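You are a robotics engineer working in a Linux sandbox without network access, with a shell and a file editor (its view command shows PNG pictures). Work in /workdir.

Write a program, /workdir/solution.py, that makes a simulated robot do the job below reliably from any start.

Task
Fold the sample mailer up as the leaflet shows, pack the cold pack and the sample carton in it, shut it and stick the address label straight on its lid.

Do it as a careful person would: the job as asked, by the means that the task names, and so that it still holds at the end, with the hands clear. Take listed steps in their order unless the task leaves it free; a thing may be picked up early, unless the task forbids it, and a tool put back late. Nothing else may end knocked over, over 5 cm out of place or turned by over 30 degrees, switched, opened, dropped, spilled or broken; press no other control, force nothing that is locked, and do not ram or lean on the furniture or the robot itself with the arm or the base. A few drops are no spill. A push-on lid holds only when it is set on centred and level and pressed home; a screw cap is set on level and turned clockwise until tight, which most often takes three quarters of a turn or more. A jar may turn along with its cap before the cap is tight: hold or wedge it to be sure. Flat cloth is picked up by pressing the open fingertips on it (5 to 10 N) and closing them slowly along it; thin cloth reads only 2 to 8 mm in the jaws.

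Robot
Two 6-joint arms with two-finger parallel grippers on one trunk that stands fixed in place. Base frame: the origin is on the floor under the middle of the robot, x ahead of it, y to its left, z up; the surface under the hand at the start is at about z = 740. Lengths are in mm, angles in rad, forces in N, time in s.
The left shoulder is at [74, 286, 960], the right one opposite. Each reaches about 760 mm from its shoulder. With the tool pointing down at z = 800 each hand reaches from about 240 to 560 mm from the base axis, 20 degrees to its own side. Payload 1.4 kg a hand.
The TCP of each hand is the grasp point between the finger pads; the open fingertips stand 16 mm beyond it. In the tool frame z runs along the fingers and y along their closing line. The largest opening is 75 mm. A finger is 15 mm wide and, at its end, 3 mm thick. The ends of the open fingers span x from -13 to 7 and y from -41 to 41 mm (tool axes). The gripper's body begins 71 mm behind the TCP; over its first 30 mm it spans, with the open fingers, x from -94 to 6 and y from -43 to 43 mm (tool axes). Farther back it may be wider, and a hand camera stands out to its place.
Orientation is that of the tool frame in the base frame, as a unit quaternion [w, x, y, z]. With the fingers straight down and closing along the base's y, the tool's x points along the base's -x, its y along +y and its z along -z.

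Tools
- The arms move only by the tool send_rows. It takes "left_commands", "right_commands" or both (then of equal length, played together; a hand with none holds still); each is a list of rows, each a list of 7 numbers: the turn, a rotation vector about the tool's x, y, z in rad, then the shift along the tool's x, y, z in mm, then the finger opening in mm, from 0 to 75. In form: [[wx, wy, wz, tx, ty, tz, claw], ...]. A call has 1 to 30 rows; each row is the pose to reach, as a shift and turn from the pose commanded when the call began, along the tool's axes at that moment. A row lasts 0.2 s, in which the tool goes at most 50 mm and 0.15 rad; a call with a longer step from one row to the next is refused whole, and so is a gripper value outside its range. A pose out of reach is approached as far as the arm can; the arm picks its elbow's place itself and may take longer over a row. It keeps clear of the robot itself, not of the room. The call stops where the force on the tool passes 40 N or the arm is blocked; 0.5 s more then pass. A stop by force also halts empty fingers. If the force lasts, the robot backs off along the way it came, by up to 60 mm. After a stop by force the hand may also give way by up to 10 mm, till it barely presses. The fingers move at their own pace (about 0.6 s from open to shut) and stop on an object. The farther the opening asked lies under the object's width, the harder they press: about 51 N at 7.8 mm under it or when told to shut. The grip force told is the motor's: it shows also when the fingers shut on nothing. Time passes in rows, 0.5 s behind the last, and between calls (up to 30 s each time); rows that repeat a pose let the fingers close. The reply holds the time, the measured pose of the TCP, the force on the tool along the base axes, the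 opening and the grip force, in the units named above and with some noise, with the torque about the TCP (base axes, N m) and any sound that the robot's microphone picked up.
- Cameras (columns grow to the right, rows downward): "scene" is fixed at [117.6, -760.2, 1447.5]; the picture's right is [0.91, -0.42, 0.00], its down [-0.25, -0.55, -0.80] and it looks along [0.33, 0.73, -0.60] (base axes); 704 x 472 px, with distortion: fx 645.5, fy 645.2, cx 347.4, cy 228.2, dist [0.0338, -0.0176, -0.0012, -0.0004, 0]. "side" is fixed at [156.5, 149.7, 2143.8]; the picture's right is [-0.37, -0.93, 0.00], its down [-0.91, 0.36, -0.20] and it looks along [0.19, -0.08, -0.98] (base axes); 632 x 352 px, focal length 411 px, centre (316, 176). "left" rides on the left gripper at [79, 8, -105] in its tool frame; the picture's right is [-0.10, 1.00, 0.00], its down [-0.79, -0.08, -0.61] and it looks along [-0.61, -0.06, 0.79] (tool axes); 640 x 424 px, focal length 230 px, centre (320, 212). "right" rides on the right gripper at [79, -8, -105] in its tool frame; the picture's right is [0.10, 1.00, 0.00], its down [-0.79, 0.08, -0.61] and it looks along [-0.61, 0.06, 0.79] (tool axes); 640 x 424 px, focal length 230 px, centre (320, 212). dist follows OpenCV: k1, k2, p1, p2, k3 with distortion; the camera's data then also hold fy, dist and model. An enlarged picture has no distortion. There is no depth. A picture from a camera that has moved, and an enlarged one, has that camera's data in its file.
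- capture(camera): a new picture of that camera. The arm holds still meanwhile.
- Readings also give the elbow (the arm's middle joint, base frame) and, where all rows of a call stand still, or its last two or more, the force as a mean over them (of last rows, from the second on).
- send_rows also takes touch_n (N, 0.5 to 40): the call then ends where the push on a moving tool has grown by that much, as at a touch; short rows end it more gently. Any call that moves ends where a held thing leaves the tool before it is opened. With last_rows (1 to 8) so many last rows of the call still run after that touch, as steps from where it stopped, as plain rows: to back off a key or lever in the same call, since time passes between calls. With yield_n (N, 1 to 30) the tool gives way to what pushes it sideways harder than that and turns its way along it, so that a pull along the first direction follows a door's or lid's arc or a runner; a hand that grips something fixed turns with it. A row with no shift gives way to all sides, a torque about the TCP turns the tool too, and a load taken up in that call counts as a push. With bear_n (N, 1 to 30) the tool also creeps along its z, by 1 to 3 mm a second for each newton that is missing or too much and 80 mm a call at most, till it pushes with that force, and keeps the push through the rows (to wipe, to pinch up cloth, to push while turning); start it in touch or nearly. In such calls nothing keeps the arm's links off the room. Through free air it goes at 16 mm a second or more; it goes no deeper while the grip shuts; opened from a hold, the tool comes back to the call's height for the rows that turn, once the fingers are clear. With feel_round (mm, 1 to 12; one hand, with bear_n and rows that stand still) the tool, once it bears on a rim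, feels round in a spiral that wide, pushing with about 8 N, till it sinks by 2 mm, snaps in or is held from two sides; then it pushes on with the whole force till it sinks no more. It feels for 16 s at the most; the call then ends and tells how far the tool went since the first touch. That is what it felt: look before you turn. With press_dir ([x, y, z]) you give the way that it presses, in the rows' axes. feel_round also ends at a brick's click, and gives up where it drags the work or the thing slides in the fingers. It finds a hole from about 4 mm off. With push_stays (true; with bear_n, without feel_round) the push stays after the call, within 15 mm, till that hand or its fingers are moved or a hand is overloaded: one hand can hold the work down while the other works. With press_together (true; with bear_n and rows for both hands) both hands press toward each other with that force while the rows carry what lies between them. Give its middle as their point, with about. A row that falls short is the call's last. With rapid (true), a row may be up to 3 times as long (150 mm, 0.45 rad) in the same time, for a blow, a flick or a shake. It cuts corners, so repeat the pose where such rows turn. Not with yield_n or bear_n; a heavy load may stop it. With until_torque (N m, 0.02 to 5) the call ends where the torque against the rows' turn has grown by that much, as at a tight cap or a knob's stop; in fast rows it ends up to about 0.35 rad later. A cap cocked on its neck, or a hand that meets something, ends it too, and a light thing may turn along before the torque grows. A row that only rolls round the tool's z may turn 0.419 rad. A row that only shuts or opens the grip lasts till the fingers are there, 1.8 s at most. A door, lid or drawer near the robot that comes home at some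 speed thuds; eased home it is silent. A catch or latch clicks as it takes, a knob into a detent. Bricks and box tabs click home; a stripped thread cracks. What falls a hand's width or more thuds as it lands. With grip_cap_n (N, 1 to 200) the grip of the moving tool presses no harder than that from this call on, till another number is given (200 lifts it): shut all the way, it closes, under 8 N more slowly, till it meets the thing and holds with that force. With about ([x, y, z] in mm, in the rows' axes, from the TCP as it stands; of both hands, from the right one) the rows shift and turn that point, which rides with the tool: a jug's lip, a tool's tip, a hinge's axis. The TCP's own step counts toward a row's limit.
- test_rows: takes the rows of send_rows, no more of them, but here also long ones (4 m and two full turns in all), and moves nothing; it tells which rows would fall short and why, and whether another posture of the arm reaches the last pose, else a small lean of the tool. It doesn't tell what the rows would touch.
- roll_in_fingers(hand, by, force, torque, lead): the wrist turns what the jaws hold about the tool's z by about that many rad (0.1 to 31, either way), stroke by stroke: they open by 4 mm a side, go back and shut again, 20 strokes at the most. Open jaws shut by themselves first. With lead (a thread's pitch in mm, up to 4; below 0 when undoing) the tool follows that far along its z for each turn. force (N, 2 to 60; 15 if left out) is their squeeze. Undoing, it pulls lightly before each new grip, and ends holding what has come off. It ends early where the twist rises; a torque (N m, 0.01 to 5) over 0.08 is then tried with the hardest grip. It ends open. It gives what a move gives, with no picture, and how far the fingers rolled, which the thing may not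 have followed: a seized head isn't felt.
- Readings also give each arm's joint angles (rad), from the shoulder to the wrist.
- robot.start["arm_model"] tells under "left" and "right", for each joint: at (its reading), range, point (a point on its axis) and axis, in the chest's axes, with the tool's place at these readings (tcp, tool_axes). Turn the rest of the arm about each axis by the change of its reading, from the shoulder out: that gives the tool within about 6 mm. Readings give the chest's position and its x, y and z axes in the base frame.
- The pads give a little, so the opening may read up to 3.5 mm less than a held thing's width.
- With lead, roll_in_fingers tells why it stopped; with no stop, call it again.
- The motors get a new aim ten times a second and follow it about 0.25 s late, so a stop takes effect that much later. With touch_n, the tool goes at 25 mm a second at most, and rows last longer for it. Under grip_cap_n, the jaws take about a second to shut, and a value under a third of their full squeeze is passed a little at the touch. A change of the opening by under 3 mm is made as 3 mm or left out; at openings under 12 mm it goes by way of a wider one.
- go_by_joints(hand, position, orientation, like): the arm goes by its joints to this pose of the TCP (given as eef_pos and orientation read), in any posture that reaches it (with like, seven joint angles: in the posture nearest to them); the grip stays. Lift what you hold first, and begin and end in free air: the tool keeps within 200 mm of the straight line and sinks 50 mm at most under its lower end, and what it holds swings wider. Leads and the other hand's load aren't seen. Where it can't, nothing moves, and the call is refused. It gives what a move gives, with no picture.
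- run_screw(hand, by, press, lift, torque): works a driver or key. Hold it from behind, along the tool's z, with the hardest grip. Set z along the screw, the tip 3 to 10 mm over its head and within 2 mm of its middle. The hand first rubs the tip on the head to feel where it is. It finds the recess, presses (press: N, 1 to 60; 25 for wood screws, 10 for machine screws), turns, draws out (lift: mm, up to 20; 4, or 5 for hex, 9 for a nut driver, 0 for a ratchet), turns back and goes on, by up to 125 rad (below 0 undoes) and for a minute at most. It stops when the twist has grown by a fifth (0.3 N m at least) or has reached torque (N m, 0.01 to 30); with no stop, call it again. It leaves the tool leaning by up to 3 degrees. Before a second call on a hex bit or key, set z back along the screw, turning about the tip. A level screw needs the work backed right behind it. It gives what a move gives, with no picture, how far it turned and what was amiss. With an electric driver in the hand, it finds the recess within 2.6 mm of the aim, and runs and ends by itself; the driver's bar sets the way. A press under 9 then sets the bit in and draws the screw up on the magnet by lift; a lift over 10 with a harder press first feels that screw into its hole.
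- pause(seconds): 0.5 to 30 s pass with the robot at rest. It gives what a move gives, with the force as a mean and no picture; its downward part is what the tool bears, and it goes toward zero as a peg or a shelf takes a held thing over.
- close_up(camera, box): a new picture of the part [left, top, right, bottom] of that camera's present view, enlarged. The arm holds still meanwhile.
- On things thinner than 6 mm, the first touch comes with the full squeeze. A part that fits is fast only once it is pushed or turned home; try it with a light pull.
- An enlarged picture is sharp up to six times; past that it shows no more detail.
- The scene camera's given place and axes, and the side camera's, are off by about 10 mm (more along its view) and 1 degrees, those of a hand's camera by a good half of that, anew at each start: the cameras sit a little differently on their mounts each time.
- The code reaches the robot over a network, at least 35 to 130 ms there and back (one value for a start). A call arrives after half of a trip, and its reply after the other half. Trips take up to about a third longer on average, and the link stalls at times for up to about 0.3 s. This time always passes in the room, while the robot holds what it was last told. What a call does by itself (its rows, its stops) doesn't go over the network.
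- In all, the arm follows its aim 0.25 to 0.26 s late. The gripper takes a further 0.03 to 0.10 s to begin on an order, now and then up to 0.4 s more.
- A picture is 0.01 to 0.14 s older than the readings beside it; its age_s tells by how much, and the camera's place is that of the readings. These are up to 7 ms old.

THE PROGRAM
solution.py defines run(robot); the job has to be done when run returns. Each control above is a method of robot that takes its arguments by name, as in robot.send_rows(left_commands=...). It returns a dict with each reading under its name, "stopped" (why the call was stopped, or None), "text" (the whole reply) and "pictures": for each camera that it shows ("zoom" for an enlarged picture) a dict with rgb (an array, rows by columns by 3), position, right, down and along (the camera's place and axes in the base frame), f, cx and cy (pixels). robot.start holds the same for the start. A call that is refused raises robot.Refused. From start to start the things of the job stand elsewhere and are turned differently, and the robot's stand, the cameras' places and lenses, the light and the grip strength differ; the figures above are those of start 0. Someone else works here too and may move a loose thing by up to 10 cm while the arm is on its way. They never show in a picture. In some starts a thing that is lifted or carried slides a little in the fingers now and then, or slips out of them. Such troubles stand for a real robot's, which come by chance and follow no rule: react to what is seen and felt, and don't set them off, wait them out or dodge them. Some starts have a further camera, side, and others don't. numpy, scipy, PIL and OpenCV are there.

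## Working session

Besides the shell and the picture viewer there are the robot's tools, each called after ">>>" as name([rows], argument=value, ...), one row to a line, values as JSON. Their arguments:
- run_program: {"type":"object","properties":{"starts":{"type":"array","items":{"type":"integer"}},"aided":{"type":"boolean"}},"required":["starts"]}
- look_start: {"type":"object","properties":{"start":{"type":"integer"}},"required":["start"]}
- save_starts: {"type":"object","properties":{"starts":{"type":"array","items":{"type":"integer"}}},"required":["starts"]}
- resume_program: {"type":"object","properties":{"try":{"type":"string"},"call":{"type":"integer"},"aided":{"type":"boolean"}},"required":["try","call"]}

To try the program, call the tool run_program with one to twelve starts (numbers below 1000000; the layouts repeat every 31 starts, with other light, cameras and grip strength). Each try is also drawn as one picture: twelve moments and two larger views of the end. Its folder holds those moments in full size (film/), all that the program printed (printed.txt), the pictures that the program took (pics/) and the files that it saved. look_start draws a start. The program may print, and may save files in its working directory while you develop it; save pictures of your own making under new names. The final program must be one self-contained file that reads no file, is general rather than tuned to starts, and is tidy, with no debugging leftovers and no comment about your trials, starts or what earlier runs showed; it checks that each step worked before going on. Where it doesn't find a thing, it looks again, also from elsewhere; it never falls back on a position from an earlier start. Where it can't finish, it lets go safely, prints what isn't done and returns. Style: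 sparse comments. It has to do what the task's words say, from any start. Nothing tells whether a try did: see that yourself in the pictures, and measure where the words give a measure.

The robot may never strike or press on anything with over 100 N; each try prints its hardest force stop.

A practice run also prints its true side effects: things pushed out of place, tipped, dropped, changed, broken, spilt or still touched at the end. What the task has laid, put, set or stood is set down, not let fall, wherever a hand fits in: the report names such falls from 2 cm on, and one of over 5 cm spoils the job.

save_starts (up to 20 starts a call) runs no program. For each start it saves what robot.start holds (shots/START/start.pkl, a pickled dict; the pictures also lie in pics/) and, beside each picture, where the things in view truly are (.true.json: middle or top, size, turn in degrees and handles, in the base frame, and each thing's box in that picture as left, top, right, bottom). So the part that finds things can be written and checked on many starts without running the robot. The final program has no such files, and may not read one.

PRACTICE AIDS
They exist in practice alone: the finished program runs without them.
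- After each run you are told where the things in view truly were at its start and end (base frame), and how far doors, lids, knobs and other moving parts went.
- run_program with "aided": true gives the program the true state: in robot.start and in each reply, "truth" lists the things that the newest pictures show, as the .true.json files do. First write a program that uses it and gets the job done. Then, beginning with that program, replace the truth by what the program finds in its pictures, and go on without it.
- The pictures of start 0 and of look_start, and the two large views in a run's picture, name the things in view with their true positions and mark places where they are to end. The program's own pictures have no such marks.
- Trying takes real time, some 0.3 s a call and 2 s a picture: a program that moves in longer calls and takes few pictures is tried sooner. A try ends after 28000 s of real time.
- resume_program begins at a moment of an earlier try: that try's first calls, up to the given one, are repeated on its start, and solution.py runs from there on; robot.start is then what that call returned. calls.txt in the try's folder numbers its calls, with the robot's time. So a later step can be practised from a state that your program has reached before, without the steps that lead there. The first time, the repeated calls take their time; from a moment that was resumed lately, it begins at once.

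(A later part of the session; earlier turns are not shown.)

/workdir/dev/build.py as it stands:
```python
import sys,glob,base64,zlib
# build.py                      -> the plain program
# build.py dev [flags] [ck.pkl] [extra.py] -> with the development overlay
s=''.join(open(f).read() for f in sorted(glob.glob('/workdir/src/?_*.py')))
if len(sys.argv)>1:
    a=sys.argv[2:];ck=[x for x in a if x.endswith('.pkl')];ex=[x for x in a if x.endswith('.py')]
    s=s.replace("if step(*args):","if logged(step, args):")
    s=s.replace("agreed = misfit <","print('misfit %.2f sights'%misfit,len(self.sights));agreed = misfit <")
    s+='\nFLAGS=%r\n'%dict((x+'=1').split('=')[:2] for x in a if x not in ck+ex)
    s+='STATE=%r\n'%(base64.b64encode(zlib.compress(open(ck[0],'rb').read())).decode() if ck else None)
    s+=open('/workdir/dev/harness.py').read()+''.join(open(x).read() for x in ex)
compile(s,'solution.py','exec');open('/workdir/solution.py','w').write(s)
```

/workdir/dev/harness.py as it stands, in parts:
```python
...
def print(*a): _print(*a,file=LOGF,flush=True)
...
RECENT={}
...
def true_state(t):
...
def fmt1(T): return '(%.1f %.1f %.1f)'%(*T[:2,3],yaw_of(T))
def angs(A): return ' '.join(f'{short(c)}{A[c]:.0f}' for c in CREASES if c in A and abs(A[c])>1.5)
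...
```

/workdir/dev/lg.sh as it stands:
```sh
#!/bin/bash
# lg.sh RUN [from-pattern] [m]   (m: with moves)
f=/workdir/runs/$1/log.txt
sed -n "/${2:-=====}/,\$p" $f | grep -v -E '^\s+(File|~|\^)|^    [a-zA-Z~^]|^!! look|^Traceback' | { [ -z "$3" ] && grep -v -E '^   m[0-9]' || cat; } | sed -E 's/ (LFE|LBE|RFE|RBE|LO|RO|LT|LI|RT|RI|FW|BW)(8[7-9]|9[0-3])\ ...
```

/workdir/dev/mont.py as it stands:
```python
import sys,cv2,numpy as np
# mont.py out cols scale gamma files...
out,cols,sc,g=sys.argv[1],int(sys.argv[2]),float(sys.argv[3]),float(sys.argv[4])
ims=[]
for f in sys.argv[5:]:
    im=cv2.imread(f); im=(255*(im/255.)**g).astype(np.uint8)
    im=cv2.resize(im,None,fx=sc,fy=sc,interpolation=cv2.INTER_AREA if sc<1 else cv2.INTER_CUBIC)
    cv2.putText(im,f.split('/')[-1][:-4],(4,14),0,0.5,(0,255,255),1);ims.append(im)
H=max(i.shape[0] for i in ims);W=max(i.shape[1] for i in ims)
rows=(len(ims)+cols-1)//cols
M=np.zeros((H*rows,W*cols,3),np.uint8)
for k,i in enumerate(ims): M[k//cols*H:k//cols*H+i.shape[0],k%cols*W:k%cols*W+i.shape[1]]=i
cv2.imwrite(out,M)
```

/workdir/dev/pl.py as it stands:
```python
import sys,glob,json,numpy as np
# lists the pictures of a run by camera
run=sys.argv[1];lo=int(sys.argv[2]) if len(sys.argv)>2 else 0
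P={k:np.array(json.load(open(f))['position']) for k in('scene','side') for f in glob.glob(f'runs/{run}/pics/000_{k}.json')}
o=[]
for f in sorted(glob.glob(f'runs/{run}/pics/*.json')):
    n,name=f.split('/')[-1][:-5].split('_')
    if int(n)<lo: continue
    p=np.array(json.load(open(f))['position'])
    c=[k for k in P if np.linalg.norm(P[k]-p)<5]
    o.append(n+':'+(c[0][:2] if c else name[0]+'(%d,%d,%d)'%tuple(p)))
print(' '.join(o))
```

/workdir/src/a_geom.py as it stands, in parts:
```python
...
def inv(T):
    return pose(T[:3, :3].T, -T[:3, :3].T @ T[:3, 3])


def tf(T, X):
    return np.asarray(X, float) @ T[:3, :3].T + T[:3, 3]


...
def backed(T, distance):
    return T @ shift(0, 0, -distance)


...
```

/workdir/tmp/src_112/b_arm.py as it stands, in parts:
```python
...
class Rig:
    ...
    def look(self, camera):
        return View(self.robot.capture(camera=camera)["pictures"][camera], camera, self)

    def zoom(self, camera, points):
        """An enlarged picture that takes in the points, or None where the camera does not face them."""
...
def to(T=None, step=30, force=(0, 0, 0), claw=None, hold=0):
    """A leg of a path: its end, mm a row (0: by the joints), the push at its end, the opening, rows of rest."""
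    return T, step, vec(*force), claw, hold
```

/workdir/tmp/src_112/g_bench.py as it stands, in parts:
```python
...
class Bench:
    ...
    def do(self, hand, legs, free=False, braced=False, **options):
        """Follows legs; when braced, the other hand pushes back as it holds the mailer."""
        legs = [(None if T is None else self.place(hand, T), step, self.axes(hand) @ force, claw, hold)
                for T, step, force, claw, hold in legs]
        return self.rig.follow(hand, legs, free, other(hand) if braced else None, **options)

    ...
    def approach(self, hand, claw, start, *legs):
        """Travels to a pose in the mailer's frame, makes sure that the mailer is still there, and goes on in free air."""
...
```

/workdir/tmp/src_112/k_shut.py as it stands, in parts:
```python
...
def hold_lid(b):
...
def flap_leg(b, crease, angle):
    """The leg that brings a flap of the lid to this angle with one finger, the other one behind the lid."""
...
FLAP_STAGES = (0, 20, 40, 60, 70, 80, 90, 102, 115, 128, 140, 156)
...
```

```bash
cd /workdir && dev/lg.sh 116_start149 '===== 7' m | head -60; echo; dev/lg.sh 116_start180 '===== 7' m | head -40; grep -h -E "^sites|^calibrated" runs/116_start1{49,80,18}/log.txt; python dev/pl.py 116_start149 560 | head -30
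```

```text
===== 7 folding the lid's flaps
> fold_flaps 562
 m563 hold_lid r [-151 58 154] lag [-1 -1 1] F [0 0 0] g40 dq [3 24 -20 -11 -23 -13] 
 look 567 lies_still share 0.81 moved (3.0 0.3 0.6) err (3.1 1.3 0.4) |
 m568 hold_lid r [-62 58 122] lag [5 -1 -3] F [0 0 0] g40 dq [19 32 -25 -16 28 12] 
 m569 hold_lid r [-62 58 122] lag [4 -1 0] F [0 0 0] g2 dq [20 27 -23 -20 29 12] 
 m570 lookout l [-101 -7 215] lag [2 -3 -3] F [0 0 0] g60 dq [4 -12 13 -20 -19 -2] 
 look 574 hold_lid share 0.78 moved (-1.4 0.5 0.3) err (0.5 -0.1 -0.1) |
> fold_flap 574 left tuck
 m575 fold_flap l [-105 102 238] lag [0 -2 0] F [0 0 0] g75 dq [-3 12 19 -21 -25 6] 
 m576 fold_flap l [-63 118 216] lag [-2 2 -2] F [0 0 0] g75 dq [2 23 15 -30 20 16] 
 m577 fold_flap l [-50 44 162] lag [2 -35 -26] F [0 3 -5] g51 dq [15 50 28 90 69 -28] 
 m578 fold_flap l [-50 44 157] lag [3 -39 -20] F [0 2 -5] g48 dq [13 41 24 101 42 -3] 
 gaps 47.9 2.5
> release_flap 578 left tuck
 m579 release_flap l [-109 52 236] lag [-1 -6 -2] F [0 0 0] g75 dq [-11 -16 -25 48 -35 -36] 
 gaps 74.9 2.2
 m580 lookout l [-101 -7 215] lag [0 -2 -2] F [0 0 0] g60 dq [7 19 -24 18 21 19] 
 look 584 fold_flaps share 0.84 moved (-9.9 -17.0 2.4) err (-0.3 0.5 -0.1) | TK22 RW2
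> fold_flap 584 left left wing
 m585 fold_flap l [-169 104 133] lag [2 -4 1] F [0 0 0] g75 dq [4 16 -19 -8 -33 12] 
 m586 fold_flap l [-125 120 116] lag [0 3 2] F [0 0 0] g75 dq [7 18 16 -45 23 37] 
 m587 fold_flap l [-43 54 116] lag [4 -3 -3] F [0 0 0] g23 dq [18 -12 8 -8 20 11] 
 m588 fold_flap l [-39 57 116] lag [5 -6 -2] F [0 0 -1] g6 dq [18 31 -14 -23 21 12] 
 gaps 6.5 2.5
 m589 fold_flaps r [-166 67 154] lag [2 -3 0] F [0 0 0] g40 dq [-6 -29 -27 40 -24 -31] 
 look 593 fold_flaps share 0.86 moved (5.6 8.0 2.3) err (0.0 -0.0 -0.1) | TK22 LW172
> fold_flap 593 right right wing
 m594 fold_flap r [-169 104 133] lag [-4 1 2] F [0 0 0] g75 dq [2 23 -18 -20 15 11] 
 m595 fold_flap r [-125 120 116] lag [-1 1 0] F [0 0 0] g75 dq [6 27 -14 -33 18 20] 
 m596 fold_flap r [-48 53 116] lag [2 -2 -1] F [0 0 0] g38 dq [12 27 -15 19 -16 -21] 
 m597 fold_flap r [-43 54 116] lag [4 1 7] F [0 0 -1] g24 dq [12 23 -15 -22 25 8] 
 gaps 6.5 23.8
 look 601 fold_flaps share 0.84 moved (3.9 2.2 0.3) err (1.3 0.3 -0.3) | TK22 LW172 RW153
> release_flap 601 left left wing
 m602 release_flap l [-151 50 135] lag [2 -10 -4] F [0 0 0] g75 dq [-4 17 -10 49 -31 -42] 
 gaps 74.9 23.8
> release_flap 602 right right wing
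 m603 release_flap r [-158 52 135] lag [2 -4 -1] F [0 0 0] g75 dq [-5 -31 17 33 -25 -25] 
 gaps 74.9 74.9
 m604 lookout l [-101 -7 215] lag [0 0 -3] F [0 0 0] g60 dq [3 -13 -19 8 19 21] 
 m605 lookout r [-91 -32 215] lag [0 0 1] F [0 0 0] g60 dq [7 20 -17 16 18 15] 
 look 609 fold_flaps share 0.84 moved (-3.1 4.4 0.1) err (-0.2 0.9 -0.2) | TK22 LW103 RW85
!! failed fold_flaps gaps 60.1 59.8 TK23 LW103 RW85
> fold_flaps 609
> fold_flap 609 right right wing
 m610 fold_flap l [-378 -69 200] lag [0 0 -2] F [0 0 0] g60 dq [-9 18 -20 5 12 12] 
 m611 fold_flap r [-169 104 133] lag [1 2 4] F [0 0 0] g75 dq [-10 27 -32 -14 -30 6] 
 look 615 lies_still share 0.85 moved (-1.5 -0.0 -0.0) err (-1.6 0.8 -0.2) | TK22 LW103 RW85
 m616 fold_flap r [-125 120 116] lag [0 1 1] F [0 0 0] g75 dq [6 26 -18 -34 16 21] 
 m617 fold_flap r [-48 53 117] lag [2 -4 0] F [0 0 0] g38 dq [12 21 -13 23 -26 -19] 
 m618 fold_flap r [-43 54 116] lag [4 -4 2] F [0 0 -1] g24 dq [13 28 -9 -17 15 9] 
 gaps 60.1 24.5
> fold_flap 618 left tuck
 m619 fold_flap l [-105 107 237] lag [0 -1 0] F [0 0 0] g75 dq [6 14 14 -13 -23 -14] 
 m620 fold_flap l [-63 123 215] lag [0 2 0] F [0 0 0] g75 dq [6 18 19 -36 25 25] 
 m621 fold_flap l [-50 47 163] lag [6 -12 6] F [0 2 -5] g52 dq [4 26 -11 29 12 -20] 
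 m622 fold_flap l [-50 47 158] lag [7 -12 8] F [0 2 -5] g48 dq [2 25 -18 32 -5 -14] 
 gaps 48.2 24.1
> release_flap 622 left tuck

===== 7 folding the lid's flaps
> fold_flaps 616
 m617 hold_lid r [-151 57 154] lag [-1 -1 1] F [0 0 0] g40 dq [3 23 -20 -18 -25 -9] 
 look 621 lies_still share 0.89 moved (0.8 -0.4 0.0) err (0.5 -0.4 -0.1) |
 m622 hold_lid r [-62 58 122] lag [4 -2 0] F [0 0 0] g40 dq [17 27 -23 -21 21 11] 
 m623 hold_lid r [-62 58 122] lag [2 -2 0] F [0 0 0] g2 dq [16 24 -19 -21 20 6] 
 m624 lookout l [-101 -7 215] lag [1 -3 -2] F [0 0 0] g60 dq [-3 -17 16 -12 -23 -11] 
 look 628 hold_lid share 0.81 moved (-1.7 0.9 0.3) err (-0.4 -0.2 0.0) | LID2
> fold_flap 628 left tuck
 m629 fold_flap l [-105 99 238] lag [1 0 0] F [0 0 0] g75 dq [-4 13 16 -22 -28 11] 
 m630 fold_flap l [-63 115 216] lag [-1 1 -2] F [0 0 0] g75 dq [7 15 18 -25 28 20] 
 m631 fold_flap l [-50 42 161] lag [3 -6 2] F [0 3 -5] g52 dq [3 28 -12 14 47 -35] 
 m632 fold_flap l [-50 42 156] lag [2 -6 3] F [0 3 -5] g48 dq [2 25 -12 3 36 -22] 
 gaps 48.0 2.2
> release_flap 632 left tuck
 m633 release_flap l [-109 49 235] lag [0 -4 -2] F [0 0 0] g75 dq [-8 -11 -30 52 -32 -39] 
 gaps 75.0 2.2
 m634 lookout l [-101 -7 215] lag [-1 -1 -2] F [0 0 0] g60 dq [5 16 -22 18 21 14] 
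 look 638 fold_flaps share 0.82 moved (-4.6 1.0 0.5) err (-0.3 -0.0 0.0) | LID2 TK71
> fold_flap 638 left left wing
 m639 fold_flap l [-169 101 134] lag [2 -2 1] F [0 0 0] g75 dq [6 16 -13 -26 -35 16] 
 m640 fold_flap l [-125 117 117] lag [-1 2 0] F [0 0 0] g75 dq [5 18 13 -31 26 27] 
 m641 fold_flap l [-43 51 115] lag [2 3 -1] F [0 0 0] g23 dq [13 -18 5 -36 29 24] 
 m642 fold_flap l [-39 53 116] lag [4 -2 0] F [0 0 -1] g7 dq [15 26 -20 -22 33 36] 
 gaps 7.0 2.2
 m643 fold_flaps r [-158 53 154] lag [0 -3 -1] F [0 0 0] g40 dq [-6 -34 -23 37 -20 -28] 
 look 647 fold_flaps share 0.85 moved (4.9 0.6 2.0) err (0.3 -0.0 0.2) | TK70 LW172
> fold_flap 647 right right wing
 m648 fold_flap r [-169 101 134] lag [-5 1 2] F [0 0 0] g75 dq [0 18 -17 -19 14 8] 
 m649 fold_flap r [-125 117 117] lag [0 0 0] F [0 0 0] g75 dq [6 25 -18 -29 18 21] 
 m650 fold_flap r [-48 50 115] lag [1 -2 -2] F [0 0 0] g38 dq [11 29 -28 38 -17 -32] 
 m651 fold_flap r [-43 51 115] lag [5 1 4] F [0 0 -1] g24 dq [15 31 -24 -21 24 9] 
 gaps 6.7 24.1
 look 655 fold_flaps share 0.85 moved (2.0 0.7 -0.1) err (0.5 -0.1 -0.2) | TK70 LW172 RW148
> release_flap 655 left left wing
 m656 release_flap l [-151 47 133] lag [1 -7 -2] F [0 0 0] g75 dq [-5 19 -17 55 -29 -40] 
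 gaps 74.8 24.1
> release_flap 656 right right wing
 m657 release_flap r [-158 49 133] lag [0 -4 -4] F [0 0 0] g75 dq [-6 -28 11 46 -25 -34] 
 gaps 74.8 75.0
calibrated True (394 56 -34.1) vs true (0.6 -1.2 -0.2)
sites (395 -20 -90.0) (395 -20 -90.0) (395 0 -90.0) (395 90 -90.0) (410 30 -90.0) (410 140 -90.0) (380 110 -80.0)
calibrated True (392 -18 -91.8) vs true (1.4 -1.3 0.1)
calibrated True (396 57 -34.1) vs true (1.5 0.4 -0.1)
sites (395 -20 -90.0) (395 -20 -90.0) (395 0 -90.0) (395 90 -90.0) (410 30 -90.0) (410 140 -90.0) (380 110 -80.0)
calibrated True (390 -31 -88.9) vs true (1.3 0.7 -0.2)
calibrated True (395 57 -33.9) vs true (0.8 0.4 -0.0)
sites (395 -20 -90.0) (395 -20 -90.0) (388 0 -90.0) (388 90 -90.0) (410 30 -90.0) (410 140 -90.0) (380 110 -80.0)
calibrated True (389 -17 -94.0) vs true (0.9 0.3 -0.3)
560:z(256,77,901) 561:sc 562:si 563:l(255,77,901) 572:z(314,322,1039) 573:sc 574:si 576:z(356,179,998) 577:sc 578:si 580:z(361,180,998) 582:l(252,406,982) 587:z(259,529,855) 595:z(253,120,902) 596:sc 597:si 598:l(253,119,902) 606:z(322,325,1039) 607:sc 608:si 610:z(357,184,997) 611:sc 612:si 614:z(362,179,997) 616:z(363,178,996) 617:z(490,-163,863) 618:sc 619:si 623:z(329,329,1039) 624:z(477,-77,832) 625:sc 626:si 633:z(327,326,1038) 634:z(468,-68,830) 635:sc 636:si 643:z(401,313,825) 644:z(489,-168,864) 645:sc 646:si 651:z(403,312,825) 652:z(472,-48,821) 653:sc 654:si 659:z(301,321,1042) 660:z(339,-95,1037) 661:sc 662:si 665:z(162,430,1066) 666:z(510,-164,840) 667:sc 668:si 679:z(304,322,1039) 680:z(481,-44,821) 681:sc 682:si 687:z(313,325,821) 688:z(485,-42,822) 689:sc 690:si 696:z(220,284,1040) 697:z(372,-74,1037) 698:sc 699:si 703:z(163,431,1065) 704:z(480,-51,880) 705:sc 706:si 714:z(267,289,1038) 715:z(358,-72,822) 716:sc 717:si 721:z(267,289,1038) 722:z(329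,-100,1037) 723:sc 724:si 727:z(161,431,1064) 728:z(493,-174,841) 729:sc 730:si 741:z(308,322,1037) 742:z(462,-54,819) 743:sc 744:si 745:z(307,322,1037) 746:z(462,-54,819) 747:sc 748:si 753:z(305,317,819) 754:z(465,-53,819) 755:sc 756:si 762:z(210,279,1039) 763:z(360,-80,1039) 764:sc 765:si 766:sc
```

```bash
cd /workdir && for d in runs/11[0-6]_start*; do [ -f $d/log.txt ] && echo "$d $(grep -A3 -m1 'release_flap .* left tuck' $d/log.txt | tr '\n' ' ' | grep -o 'moved ([^)]*)' | head -1) $(grep -A12 -m1 'release_flap .* left tuck' $d/log.txt | grep -m1 ' look ' | grep -o -E 'moved \([^)]*\)|TK-?[0-9]+ |LID-?[0-9]+ ' | tr '\n' ' ') $(grep -A12 -m1 '> fold_flap .* left tuck' $d/log.txt | grep -m1 gaps)"; done
```

```text
runs/110_start10  moved (-3.7 0.5 0.5) LID2  TK72      gaps 47.8 2.2
runs/110_start128  moved (-2.8 -1.1 0.6) LID2  TK73      gaps 48.0 2.3
runs/110_start132  moved (-3.6 1.3 0.4) TK71      gaps 47.8 2.3
runs/110_start135  moved (-3.0 0.0 0.3) TK71      gaps 47.8 2.2
runs/110_start14  moved (-3.8 -0.0 0.5) TK72      gaps 48.0 2.6
runs/110_start144  moved (-3.2 1.8 0.4) TK73      gaps 47.9 2.3
runs/110_start15  moved (-5.3 -0.1 0.3) TK71      gaps 47.9 2.4
runs/110_start16  moved (-3.4 -1.6 0.5) TK71      gaps 48.0 2.3
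runs/110_start18   
runs/110_start19  moved (-2.8 -0.4 0.8) TK72      gaps 47.9 2.3
runs/110_start21  moved (-2.1 2.1 0.3) LID4  TK72      gaps 48.5 2.2
runs/110_start98  moved (-2.9 -0.9 0.9) TK74      gaps 48.1 2.3
runs/111_start10  moved (-4.4 -0.1 0.8) TK73      gaps 47.8 2.3
runs/111_start14  moved (-3.7 -0.5 0.5) TK72      gaps 47.7 2.2
runs/111_start144  moved (-1.6 1.0 1.1) TK71      gaps 47.9 2.3
runs/111_start15  moved (-3.6 0.8 0.8) LID2  TK72      gaps 47.9 2.4
runs/111_start16  moved (-3.8 -1.6 0.4) TK72      gaps 47.6 2.3
runs/111_start18  moved (-4.9 -2.0 0.6) TK71      gaps 47.7 2.3
runs/111_start19  moved (-4.3 -0.0 0.8) TK72      gaps 48.2 2.3
runs/111_start21  moved (-1.6 0.6 1.3) TK71      gaps 47.8 2.2
runs/111_start23  moved (-3.4 -1.2 0.7) TK73      gaps 47.6 2.3
runs/111_start24  moved (-2.7 -0.4 0.9) TK73      gaps 47.9 2.4
runs/111_start25  moved (-3.5 0.6 0.7) LID2  TK71      gaps 48.4 2.2
runs/111_start98  moved (-5.7 -3.7 0.7) TK71      gaps 48.5 2.3
runs/116_start112  moved (-2.3 -1.0 1.3) TK73      gaps 48.4 2.3
runs/116_start117  moved (-2.7 0.9 0.6) TK72      gaps 48.5 2.2
runs/116_start118  moved (-2.5 -1.4 1.3) TK72  TK-9      gaps 48.1 2.2
runs/116_start122  moved (-2.7 0.3 0.8) TK71  TK-6      gaps 48.3 2.4
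runs/116_start123  moved (-2.6 0.8 0.9) TK74  TK-7      gaps 48.0 2.4
runs/116_start128  moved (-2.5 0.0 0.9) LID2  TK72      gaps 47.8 2.3
runs/116_start132  moved (-2.2 0.7 1.0) TK72      gaps 48.1 2.3
runs/116_start144  moved (-1.9 0.2 0.8) TK72      gaps 47.7 2.3
runs/116_start149  moved (-9.9 -17.0 2.4) TK22      gaps 47.9 2.5
runs/116_start180  moved (-4.6 1.0 0.5) LID2  TK71      gaps 48.0 2.2
runs/116_start40  moved (-2.3 -0.4 1.1) TK64      gaps 48.4 2.2
runs/116_start48  moved (-3.1 -0.6 1.0) TK73      gaps 48.5 2.3
```

```bash
cd /workdir && ls runs/116_start149 | head -50; ls runs/116_start149/pics | wc -l; ls runs/116_start149/film; python dev/pl.py 116_start149 500 | tr ' ' '\n' | head -70 | tr '\n' ' '; cat dev/pl.py; sed -n 1,75p src/e_box.py
```

```text
calls.txt
ck_1.pkl
ck_2.pkl
ck_3.pkl
ck_4.pkl
ck_5.pkl
ck_6.pkl
ck_7.pkl
film
film.png
log.txt
look140.pkl
look148.pkl
look161.pkl
look181.pkl
look193.pkl
look210.pkl
look215.pkl
look234.pkl
look239.pkl
look247.pkl
look258.pkl
look273.pkl
look287.pkl
look297.pkl
look308.pkl
look323.pkl
look337.pkl
look351.pkl
look365.pkl
look376.pkl
look402.pkl
look410.pkl
look422.pkl
look457.pkl
look465.pkl
look470.pkl
look480.pkl
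look490.pkl
look494.pkl
look512.pkl
look523.pkl
look527.pkl
look546.pkl
look556.pkl
look560.pkl
look567.pkl
look574.pkl
look584.pkl
look593.pkl
580
00_0s.png
01_43s.png
02_80s.png
03_146s.png
04_203s.png
05_299s.png
06_426s.png
07_608s.png
08_797s.png
09_968s.png
10_1133s.png
11_1312s.png
502:z(236,181,835) 503:z(389,-102,1037) 504:sc 505:si 510:z(313,321,1037) 511:z(390,-102,1037) 513:sc 514:si 517:z(336,267,969) 518:sc 519:si 526:z(161,429,1065) 527:z(384,-52,970) 528:sc 529:si 536:z(315,320,1039) 537:z(386,-113,1042) 538:sc 539:si 540:z(315,319,1040) 542:z(387,-113,1043) 543:sc 544:si 547:l(394,393,964) 552:z(480,302,853) 560:z(256,77,901) 561:sc 562:si 563:l(255,77,901) 572:z(314,322,1039) 573:sc 574:si 576:z(356,179,998) 577:sc 578:si 580:z(361,180,998) 582:l(252,406,982) 587:z(259,529,855) 595:z(253,120,902) 596:sc 597:si 598:l(253,119,902) 606:z(322,325,1039) 607:sc 608:si 610:z(357,184,997) 611:sc 612:si 614:z(362,179,997) 616:z(363,178,996) 617:z(490,-163,863) 618:sc 619:si 623:z(329,329,1039) 624:z(477,-77,832) 625:sc 626:si 633:z(327,326,1038) 634:z(468,-68,830) 635:sc 636:si 643:z(401,313,825) 644:z(489,-168,864) 645:sc 646:si 651:z(403,312,825) 652:z(472,-48,821) 653:sc 654:si 659:z(301,321,1042) import sys,glob,json,numpy as np
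# lists the pictures of a run by camera
run=sys.argv[1];lo=int(sys.argv[2]) if len(sys.argv)>2 else 0
P={k:np.array(json.load(open(f))['position']) for k in('scene','side') for f in glob.glob(f'runs/{run}/pics/000_{k}.json')}
o=[]
for f in sorted(glob.glob(f'runs/{run}/pics/*.json')):
    n,name=f.split('/')[-1][:-5].split('_')
    if int(n)<lo: continue
    p=np.array(json.load(open(f))['position'])
    c=[k for k in P if np.linalg.norm(P[k]-p)<5]
    o.append(n+':'+(c[0][:2] if c else name[0]+'(%d,%d,%d)'%tuple(p)))
print(' '.join(o))


# ---------------------------------------------------------------- the mailer

def mirrored(points, s):
    return np.array([(s * x, y) for x, y in points], float)


def whole(half):
    return np.array(half + [(-x, y) for x, y in half[::-1]], float)


EAR = [(85, 62), (136, 62), (140.4, 65.8), (140.4, 103.5), (115.1, 117.4), (85, 119.4)]
WING = [(76.7, 123.5), (86, 125.3), (94, 128.7), (104, 135.7), (114.2, 146.2), (123.8, 159.3), (131.8, 172.4),
        (131.8, 210.2), (76.7, 230)]
OUTER, TOP = rectangle(88.2, 151.4, -60.3, 60.3), rectangle(151.4, 158.1, -56, 56)
INNER = [(158.1, -56), (220.1, -52.8), (220.1, 52.8), (158.1, 56)]

# Each panel: its parent, a point of its crease, the way from the crease into it, its outline. All as they lie flat.
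PANELS = {
    "floor": (None, (0, 0), (1, 0), rectangle(-88.2, 88.2, -59, 59)),
    "front": ("floor", (0, -59), (0, -1), whole([(86.3, -59), (86.3, -121.3)] + HALF[4:0:-1])),
    "back": ("floor", (0, 59), (0, 1), rectangle(-86.3, 86.3, 59, 122.2)),
    "lid": ("back", (0, 122.2), (0, 1), rectangle(-78, 78, 122.2, 236.8)),
    "tuck": ("lid", (0, 236.8), (0, 1), whole([(73, 236.8)] + HALF[-5:])),
}
for hand_name, sign in (("left", -1), ("right", 1)):
    PANELS.update({
        hand_name + " front ear": ("front", (85 * sign, 0), (sign, 0), mirrored(EAR, sign) * (1, -1)),
        hand_name + " back ear": ("back", (85 * sign, 0), (sign, 0), mirrored(EAR, sign)),
        hand_name + " outer": ("floor", (88.2 * sign, 0), (sign, 0), mirrored(OUTER, sign)),
        hand_name + " top": (hand_name + " outer", (151.4 * sign, 0), (sign, 0), mirrored(TOP, sign)),
        hand_name + " inner": (hand_name + " top", (158.1 * sign, 0), (sign, 0), mirrored(INNER, sign)),
        hand_name + " wing": ("lid", (76.7 * sign, 0), (sign, 0), mirrored(WING, sign)),
    })


def frame(panel, angles):
    """Where a panel's flat coordinates go, in the mailer's frame, with the creases at these angles."""
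    parent, (x, y), (dx, dy), _ = PANELS[panel]
    if parent is None:
        return np.eye(4)
    R, P = rot(np.radians(angles.get(panel, 0)) * vec(dy, -dx, 0)), vec(x, y, CARD / 2)
    return frame(parent, angles) @ pose(R, P - R @ P)


def spot(panel, angles, x, y, z=CARD / 2):
    return tf(frame(panel, angles), (x, y, z))


def tool(point, heading=90.0, tilt=0.0, roll=0.0, lean=0.0):
    """A tip pose in the mailer's frame, for the left hand.

    The fingers tilt so that they point toward heading, and lean to its left. With no roll the jaws close across that
    heading and the camera is underneath; roll turns the hand counterclockwise as seen from above.
    """
    return pose(rz(heading) @ ry(-tilt) @ rx(lean) @ rz(roll) @ DOWN, point)


def for_hand(hand, T):
    """The left hand's pose, or its mirror image for the right hand."""
    return T if hand == "left" else np.diag([-1.0, 1, 1, 1]) @ T @ np.diag([1.0, -1, 1, 1])


@functools.cache
def hull(gap, depth=0):
    """Points on the hand, in the tip frame, from that far behind the tip on."""
    points = [(x, s * (gap / 2 + thick), -d) for d in range(depth, 88, 8) for s in (-1, 1) for thick in (0, 3 + 0.2 * d)
              for x in np.linspace(7, -7 - d, 2 + d // 18)]
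    points += [(x, y, z) for x in np.linspace(-94, 6, 5) for y in np.linspace(-52, 52, 5) for z in (-87, -117)]
    points += [(35 * np.cos(a) - 44, 35 * np.sin(a), z) for a in np.arange(8) * np.pi / 4 for z in range(-130, -231, -25)]
    points += [(x, 0, -125) for x in (20, 40)] + [(79 + x, y, z - 121) for x in (-16, 16) for y in (-20, 20) for z in (-16, 12)]
    return np.array(points, float)
```

```bash
cd /workdir && dev/lg.sh 116_start118 '> raise_back' m | head -40; echo ------; grep -n -B22 -A14 'stop in roll_sides<run' runs/116_start117/log.txt | sed -E 's/  +/ /g' | cut -c1-200
```

```text
> raise_back 206
 m207 raise_back l [-175 122 30] lag [2 3 6] F [0 0 0] g0 dq [0 22 11 -25 -31 22] 
 m208 raise_back l [-115 122 4] lag [0 -1 -1] F [0 0 0] g0 dq [5 38 -34 30 -30 -20] 
 m209 raise_back l [-64 122 7] lag [8 -3 2] F [2 0 1] g0 dq [30 -39 9 -26 -8 20] 
 m210 raise_back l [-66 120 24] lag [2 0 9] F [0 -1 2] g0 dq [4 -52 19 -10 -76 23] 
 m211 raise_back l [-66 106 45] lag [4 -3 12] F [0 -3 2] g0 dq [14 -48 21 -2 -128 38] 
 m212 raise_back l [-66 79 60] lag [8 2 13] F [0 -6 1] g0 dq [40 -37 22 15 -90 25] 
!! stop in raise_back<raise_walls stopped in row 4 (right hand): the force on the tool passed its limit at 40 N (the readings are from after the
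 m214 raise_back l [-75 70 51] lag [0 0 0] F [2 -6 -1] g0 dq [0 0 0 0 0 0] 
 m215 raise_back l [-66 43 59] lag [3 6 11] F [2 -6 -2] g0 dq [35 -17 38 95 -35 -14] 
 m216 raise_back l [-66 43 59] lag [3 5 12] F [2 -5 -2] g0 dq [32 -21 31 85 -34 -12] 
 m217 release_back l [-196 125 100] lag [-4 0 3] F [0 0 0] g0 dq [-9 -38 28 19 20 17] 
 m218 release_back r [-58 -24 78] lag [2 -1 3] F [0 0 0] g0 dq [-3 -37 -20 14 3 9] 
 m220 lookout l [-101 -7 215] lag [0 0 1] F [0 0 0] g60 dq [3 -22 -26 18 14 -16] 
 m222 lookout r [-101 -7 215] lag [-1 0 0] F [0 0 0] g60 dq [-10 19 -23 21 10 9] 
 look 226 release_back share 0.83 moved (-0.5 -9.9 3.3) err (-0.2 0.7 0.0) | LBE18
> crease_back 226
> take_front_left 226
 m227 take_front r [-441 -170 200] lag [-1 1 0] F [0 0 0] g60 dq [-8 -22 13 12 12 15] 
 m228 take_front l [-83 -103 72] lag [2 3 3] F [0 0 0] g50 dq [6 -20 14 -25 -18 10] 
 look 231 lies_still le sc si share 0.73 moved (0.4 -0.2 0.0) err (0.1 0.4 0.2) | FW35 BW49 LBE18
 m232 take_front l [-42 -97 15] lag [0 -2 0] F [0 0 0] g50 dq [6 18 -24 -20 10 11] 
 m233 take_front l [-42 -62 33] lag [-10 -2 -7] F [0 0 -4] g2 dq [-8 45 -1 71 13 -17] 
 m234 take_front l [-42 -59 33] lag [-10 -3 -7] F [0 0 -6] g2 dq [-8 56 1 83 26 -22] 
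 m235 shove l [-56 -47 45] lag [-10 -2 -5] F [0 0 0] g2 dq [-10 -16 15 51 -2 -4] 
 m238 settle 3 [-2.7 9.7 -5.4] [-1.2 6.5 -1.6]
 m239 shove l [-32 -56 40] lag [-5 -1 0] F [0 0 -6] g2 dq [-7 47 30 34 70 20] 
 m240 lookout r [-101 -7 215] lag [-1 0 -1] F [0 0 0] g60 dq [5 17 -16 -17 -14 -13] 
 look 244 shove share 0.79 moved (11.6 4.3 -0.5) err (-0.3 -0.5 -0.0) | BW45 LBE18
 m245 shove r [-460 -158 200] lag [-1 0 -1] F [0 0 0] g60 dq [-12 -20 14 12 9 10] 
 m246 shove l [-49 -64 45] lag [-10 -6 -7] F [0 0 0] g2 dq [-8 -21 22 -8 -13 2] 
 m249 settle 3 [-5.9 10. -6.7] [-3.1 5.8 -5.8]
 m250 shove l [-38 -59 40] lag [-6 -4 0] F [0 0 -6] g2 dq [-8 43 28 37 65 20] 
 m251 lookout r [-101 -7 215] lag [-2 0 0] F [0 0 0] g60 dq [3 17 -21 -8 -14 -14] 
 look 255 shove share 0.78 moved (5.8 3.7 0.1) err (-0.2 -0.2 0.2) | BW45 LBE18
 m256 pull_to_site l [-42 -65 32] lag [-4 1 -7] F [0 0 -3] g2 dq [6 8 22 -13 52 14] 
 m257 pull_to_site l [-86 -75 92] lag [-3 0 -3] F [0 0 0] g38 dq [-6 -17 15 25 -20 -13] 
 m258 lookout l [-101 -7 215] lag [-1 0 0] F [0 0 0] g60 dq [-4 23 -26 20 14 14] 
 look 262 pull_to_site share 0.84 moved (-0.9 11.2 -0.8) err (-0.1 1.2 0.3) | FW52 LBE18
 m263 crease_back l [-473 -179 200] lag [-2 0 0] F [0 0 0] g60 dq [-6 -24 20 7 16 13] 
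------
442- 515 r [-77 -12 44] lag [ 0 0 -2] F [-2.1 -0. -2.6] g44 (0 1 0.0) FW90 LFE90 LBE90 LO90 LT82 LI99 RFE96 RBE94 RO90 RT99 RI19
443- m517 roll_side r [-68 -12 18] lag [-2 0 0] F [ 0 0 -2] g44 dq [ 10 37 -15 27 18 13] 
444- 517 r [-68 -12 18] lag [-2 0 0] F [ 0. 0. -2.] g44 (0 1 0.0) FW90 LFE90 LBE90 LO90 LT82 LI99 RFE95 RBE94 RO90 RT99 RI43
445- m519 roll_side r [-85 -12 18] lag [-2 -1 -1] F [0 0 0] g8 dq [ -3 -28 15 -25 -1 -14] 
446- 519 r [-85 -12 18] lag [-2 -1 -1] F [0. 0. 0.] g8 (0 2 0.2) FW90 LFE90 LBE90 LO90 LT82 LI99 RFE90 RBE90 RO90 RT72 RI108
447-> seat_tabs 520 right
448- m521 seat_tabs r [-85 -12 18] lag [-2 -1 -1] F [0 0 0] g9 dq [ -3 -28 14 -23 -1 -15] 
449- 521 r [-85 -12 18] lag [-2 -1 -1] F [0. 0. 0.] g9 (0 2 0.2) FW90 LFE90 LBE90 LO90 LT82 LI99 RFE90 RBE90 RO90 RT72 RI108
450- [523] seat_tabs ['heard: click, click'] click, click
451- m523 seat_tabs r [-85 -12 6] lag [-1 3 6] F [ 0 0 -14] g10 dq [ -4 84 44 39 -13 -11] 
452- 523 r [-85 -12 6] lag [-1 3 6] F [ 0. 0. -14.] g10 (0 2 0.4) FW90 LFE90 LBE90 LO90 LT82 LI99 RFE90 RBE90 RO90 RT81 RI99
453- m525 seat_tabs r [-85 -12 6] lag [-2 1 5] F [ 0 0 -10] g8 dq [ -2 66 34 28 -7 -11] 
454- 525 r [-85 -12 6] lag [-2 1 5] F [ 0. 0. -10.] g8 (0 2 0.4) FW90 LFE90 LBE90 LO90 LT82 LI99 RFE90 RBE90 RO90 RT81 RI99
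455- gaps 8.5 8.5
456- m527 roll_sides r [-85 -36 77] lag [-4 -1 -2] F [0 0 0] g30 dq [ 7 -24 -19 25 19 16] 
457- m528 shove r [-524 -96 200] lag [3 1 1] F [0 0 0] g30 dq [ 4 10 -20 21 -13 -7] 
458- m529 shove l [-136 -83 6] lag [0 0 1] F [0 0 0] g8 dq [ -9 -26 12 -19 16 16] 
459- m529 settle 0 [ 0.2 -0. 0.6] [ 0.2 -0. 0.6]
460- m530 shove l [-84 -17 1] lag [-1 2 -1] F [ 0 0 -12] g8 dq [-11 72 39 30 8 9] 
461- m531 lookout r [-101 -7 215] lag [-7 -2 1] F [0 0 0] g60 dq [ 0 17 -15 -11 -15 -18] 
462- look 535 shove le ri sc si share 0.82 moved (1.0 -2.0 0.2) err (-0.6 -0.8 -0.1) | FW90 BW89 LFE90 LBE90 LO90 LT81 LI99 | off 0.3s
463- m536 move_on l [-85 -15 1] lag [ 0 4 -1] F [ 0 0 -12] g8 dq [-9 72 37 28 11 6] 
464:!! stop in roll_sides<run stopped in row 5 (left hand): the force on the tool passed its limit at 40 N (the readings are from after the 
465- m538 roll_sides l [-93 -15 3] lag [0 0 0] F [0 0 0] g30 dq [0 0 0 0 0 0] 
466- m540 lookout l [-101 -7 215] lag [-1 0 3] F [0 0 0] g60 dq [ -5 13 -27 -7 -15 -17] 
467- look 544 roll_sides le ri sc si share 0.88 moved (-3.8 1.5 -1.1) err (-0.3 0.6 -0.4) | LFE90 LO90 LT81 LI98 RO90 RT81 RI98 | off 1.2s
468- m546 press_top r [-542 -238 200] lag [-1 0 -2] F [0 0 0] g60 dq [ -9 -20 19 8 12 14] 
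469- m547 press_top l [-82 -2 112] lag [-2 1 1] F [0 0 0] g0 dq [ -6 15 14 -17 -7 -12] 
470- look 550 lies_still le sc si share 0.85 moved (-0.5 -0.4 0.2) err (-0.8 0.1 -0.2) | FW90 BW89 LFE90 LBE90 LO90 LT81 LI98 RT81 | off 0.2s
471- m551 press_top l [-82 -2 79] lag [-1 1 1] F [0 0 0] g0 dq [ 4 12 12 -13 14 5] 
472- m554 settle 3 [1.1 1.2 1.4] [ 1.1 0.3 -0.7]
473- m555 press_top l [-82 -2 67] lag [ 1 9 10] F [ 0 0 -25] g0 dq [ 3 101 71 65 -109 11] 
474- m556 press_top l [-82 -2 97] lag [-1 -2 -2] F [0 0 0] g0 dq [ 4 -22 -21 22 6 -10] 
475- m557 lookout l [-101 -7 215] lag [2 0 0] F [0 0 0] g60 dq [ -5 -15 -24 16 -22 -8] 
476- m558 press_top l [-386 -89 200] lag [ 0 1 -2] F [0 0 0] g60 dq [-7 13 18 7 11 13] 
477- m560 press_top r [-82 -2 112] lag [1 2 0] F [0 0 0] g0 dq [ 5 28 -23 14 16 -15] 
478- look 564 lies_still le ri sc si share 0.87 moved (-1.1 -0.2 0.1) err (-1.3 0.3 0.0) | FW90 BW89 LT91 RFE90 RBE90 RO90 RT81 RI98 | off 0.6s
```

```bash
cd /workdir && cat > tmp/x_tuck.py <<'EOF'

def experiment(b):
    hold_lid(b)
    hand, crease = "left", "tuck"
    start = flap_leg(b, crease, min(-28, b.angles[crease] - 20))[0]
    b.approach(hand, 75, backed(start, 50), to(start, 15))
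    for k in FLAP_STAGES[:9]:
        b.do(hand, [flap_leg(b, crease, k)], braced=True)
        v = b.rig.zoom('scene', tf(b.M, [(-120, -20, 120), (60, 140, 260), (-120, 140, 260), (60, -20, 120)]))
        cv2.imwrite(f'k{k:03d}.jpg', v.rgb[:, :, ::-1], [1, 92])
        M, A = true_state(RECENT)
        print('stage', k, fmt1(inv(b.M) @ b.off @ M) if M is not None else '', angs(A))
        v = b.rig.look('right')
        cv2.imwrite(f'r{k:03d}.jpg', v.rgb[:, :, ::-1], [1, 92])
EOF
python dev/build.py dev quiet runs/116_start149/ck_7.pkl tmp/x_tuck.py && grep -n "^CK" runs/116_start149/log.txt
```

```text
33:CK 1 call 51 pics 24 101s
36:CK 2 call 51 pics 24 141s
127:CK 3 call 136 pics 40 301s
217:CK 4 call 247 pics 77 726s
289:CK 5 call 337 pics 105 1177s
422:CK 6 call 494 pics 186 1698s
465:CK 7 call 562 pics 212 1825s
```

>>> resume_program(try="116_start149", call=562, aided=true)

```text
start 149: the program ran to its end; ended at 1056 s after 41 calls; force stops 0; side effects: parcel lid is still touched; parcel flap is still touched; parcel right dust is still touched; picture: runs/117_start149/film.png
truly, at the start (base frame, mm): sample mailer middle [394.0, 57.0, 741.0], turned -34.0 degrees; cold pack middle [526.0, 418.0, 749.0], turned -110.0 degrees; sample mailer inside top [396.0, 61.0, 743.0], turned -34.0 degrees; sample carton middle [361.0, 414.0, 749.0], turned -48.0 degrees; address label middle [428.0, -335.0, 816.0], turned -73.0 degrees; sample mailer front wall middle [344.0, -18.0, 741.0], turned to 0.0 degrees (shut 90.0, open 0.0); sample mailer left front ear middle [252.0, 45.0, 741.0], turned to -0.0 degrees (shut 90.0, open 0.0); sample mailer left back ear middle [351.0, 193.0, 741.0], turned to 0.0 degrees (shut 90.0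, open 0.0); sample mailer left outer wall middle [294.0, 124.0, 741.0], turned to -0.0 degrees (shut 90.0, open 0.0); sample mailer right front ear middle [437.0, -79.0, 741.0], turned to -0.0 degrees (shut 90.0, open 0.0); sample mailer left lid wing middle [411.0, 263.0, 741.0], turned to 0.0 degrees (shut 90.0, open 0.0); sample mailer left wall top middle [265.0, 144.0, 741.0], turned to -0.0 degrees (shut 90.0, open 0.0); sample mailer left inner wall middle [237.0, 163.0, 741.0], turned to -0.0 degrees (shut 90.0, open 0.0); sample mailer back wall middle [444.0, 133.0, 741.0], turned to -0.0 degrees (shut 90.0, open 0.0); sample mailer right outer wall middle [494.0, -9.0, 741.0], turned to -0.0 degrees (shut 90.0, open 0.0); sample mailer lid middle [494.0, 206.0, 741.0], turned to -0.0 degrees (shut 90.0, open 0.0)
truly, at the end (base frame, mm): sample mailer middle [384.0, 119.0, 741.0], turned -81.0 degrees; cold pack middle [396.0, 83.0, 752.0], turned -171.0 degrees; sample mailer inside top [388.0, 119.0, 743.0], turned -81.0 degrees; sample carton middle [382.0, 146.0, 752.0], turned 9.0 degrees; address label middle [428.0, -335.0, 816.0], turned -73.0 degrees; sample mailer right lid wing middle [456.0, 29.0, 863.0], turned to 2.4 degrees (shut 90.0, open 0.0); sample mailer left lid wing middle [424.0, 227.0, 863.0], turned to 1.2 degrees (shut 90.0, open 0.0); sample mailer tuck flap middle [419.0, 124.0, 900.0], turned to 130.5 degrees (shut 90.0, open 0.0); sample mailer lid middle [441.0, 128.0, 862.0], turned to 1.5 degrees (shut 90.0, open 0.0); sample mailer right wall top middle [398.0, 34.0, 805.0], turned to 89.7 degrees (shut 90.0, open 0.0); sample mailer right back ear middle [430.0, 40.0, 772.0], turned to 89.5 degrees (shut 90.0, open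 0.0); sample mailer right inner wall middle [397.0, 38.0, 774.0], turned to 89.7 degrees (shut 90.0, open 0.0); sample mailer right outer wall middle [398.0, 31.0, 773.0], turned to 89.6 degrees (shut 90.0, open 0.0); sample mailer left wall top middle [370.0, 203.0, 805.0], turned to 89.4 degrees (shut 90.0, open 0.0); sample mailer back wall middle [442.0, 128.0, 773.0], turned to 89.9 degrees (shut 90.0, open 0.0); sample mailer right front ear middle [365.0, 29.0, 772.0], turned to 89.5 degrees (shut 90.0, open 0.0)
truly, parts that move: sample mailer front wall turns from 90 (shut) to 0 (open) degrees: 0 at the start, 0 to 90.7 on the way, 90.2 at the end; sample mailer left front ear turns from 90 (shut) to 0 (open) degrees: -0 at the start, -0 to 172 on the way, 89.5 at the end; sample mailer left back ear turns from 90 (shut) to 0 (open) degrees: 0 at the start, -31.4 to 172 on the way, 89.5 at the end; sample mailer left outer wall turns from 90 (shut) to 0 (open) degrees: -0 at the start, -6.7 to 90.6 on the way, 89.6 at the end; sample mailer right front ear turns from 90 (shut) to 0 (open) degrees: -0 at the start, -0 to 172 on the way, 89.5 at the end; sample mailer left lid wing turns from 90 (shut) to 0 (open) degrees: 0 at the start, 0 to 1.4 on the way, 1.2 at the end; sample mailer left wall top turns from 90 (shut) to 0 (open) degrees: -0 at the start, -0 to 98.2 on the way, 89.4 at the end; sample mailer left inner wall turns from 90 (shut) to 0 (open) degrees: -0 at the start, -0 to 111.7 on the way, 90 at the end

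done calls 603 pics 26 1523s
```

```bash
cd /workdir; sed -E 's/  +/ /g' runs/117_start149/log.txt | cut -c1-170; python dev/mont.py tmp/m.jpg 3 0.7 1 runs/117_start149/k0{00,20,40,60,80}.jpg runs/117_start149/k115.jpg
```

```text
 m563 hold_lid r [-151 58 154] lag [-1 -2 0] F [0 0 0] g40 dq [ 2 28 -22 0 -30 -24] 
 look 567 lies_still le ri sc si share 0.79 moved (2.9 -0.3 0.7) err (3.1 0.6 0.6) | FW90 BW89 LT89 RFE90 RO90 RT90 RI90 | off 0.3s
 m568 hold_lid r [-62 58 122] lag [ 5 0 -1] F [0 0 0] g40 dq [ 19 30 -22 -24 28 14] 
 m569 hold_lid r [-62 58 122] lag [4 0 0] F [0 0 0] g2 dq [ 20 28 -22 -25 27 14] 
 m570 lookout l [-101 -7 215] lag [ 3 -3 -3] F [0 0 0] g60 dq [ 2 -17 19 -23 -26 -7] 
 look 574 hold_lid le ri sc si share 0.78 moved (-1.5 -0.3 0.2) err (0.5 -0.3 0.0) | BW90 LT89 RFE90 RBE90 RO90 RT90 RI90 | off 1.0s
 m575 experiment l [-105 103 238] lag [ 0 -2 0] F [0 0 0] g75 dq [ -3 10 21 -22 -23 10] 
 m576 experiment l [-63 118 216] lag [-1 1 -2] F [0 0 0] g75 dq [ 3 22 18 -30 19 17] 
 m577 experiment l [-63 98 221] lag [ 1 -6 -2] F [0 0 0] g75 dq [ 6 -23 17 2 6 10] 
stage 0 (-1.6 0.6 0.5) FW90 BW90 TK2 RFE90 RBE90 RO90 RT90 RI90
 m580 experiment l [-63 83 219] lag [ 3 -10 -5] F [ 0 -1 -1] g75 dq [ 12 -19 33 31 -10 18] 
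stage 20 (-2.6 -1.6 2.1) FW90 BW90 TK9 RFE90 RBE90 RO90 RT90 RI90 RW2
 m583 experiment l [-62 69 211] lag [ 5 -14 -10] F [ 0 -2 -2] g75 dq [18 -6 41 68 -1 15] 
stage 40 (-2.4 -0.7 2.9) FW90 BW90 LID2 TK16 RFE90 RBE90 RO90 RT90 RI90 RW3
 m586 experiment l [-59 59 200] lag [ 3 -5 -6] F [ 0 -2 -3] g75 dq [ 18 34 41 82 -3 -28] 
stage 60 (-2.3 -0.8 3.0) BW90 LID2 TK47 LT89 RFE90 RBE90 RO90 RT90 RI90 RW3
 m589 experiment l [-58 56 194] lag [ 2 -4 -6] F [ 0 -1 -4] g75 dq [ 16 34 4 69 10 -31] 
stage 70 (-2.3 -0.8 3.0) BW90 LID2 TK63 LT89 RFE90 RBE90 RO90 RT90 RI90 RW3
 m592 experiment l [-56 53 187] lag [ 1 -2 -3] F [ 0 -1 -4] g75 dq [ 10 36 -5 66 23 -40] 
stage 80 (-2.3 -0.8 3.0) BW90 LID2 TK80 LT89 RFE90 RBE90 RO90 RT90 RI90 RW3
 m595 experiment l [-54 49 179] lag [0 5 4] F [ 0 0 -5] g68 dq [ 4 29 -7 13 37 -22] 
stage 90 (-3.1 -0.7 2.3) BW90 LID2 TK99 LT89 RFE90 RBE90 RO90 RT90 RI90 RW3
 m598 experiment l [-52 46 171] lag [2 0 4] F [ 0 1 -5] g61 dq [ 3 31 -12 17 37 -34] 
stage 102 (-3.4 -0.6 2.2) BW90 LID2 TK114 LT89 RFE90 RBE90 RO90 RT90 RI90 RW3
 m601 experiment l [-50 44 162] lag [ 3 -5 4] F [ 0 3 -5] g52 dq [ 1 28 -11 0 40 -31] 
stage 115 (-4.1 -0.4 1.4) BW90 TK130 LT89 RFE90 RBE90 RO90 RT90 RI90 RW2
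done
```

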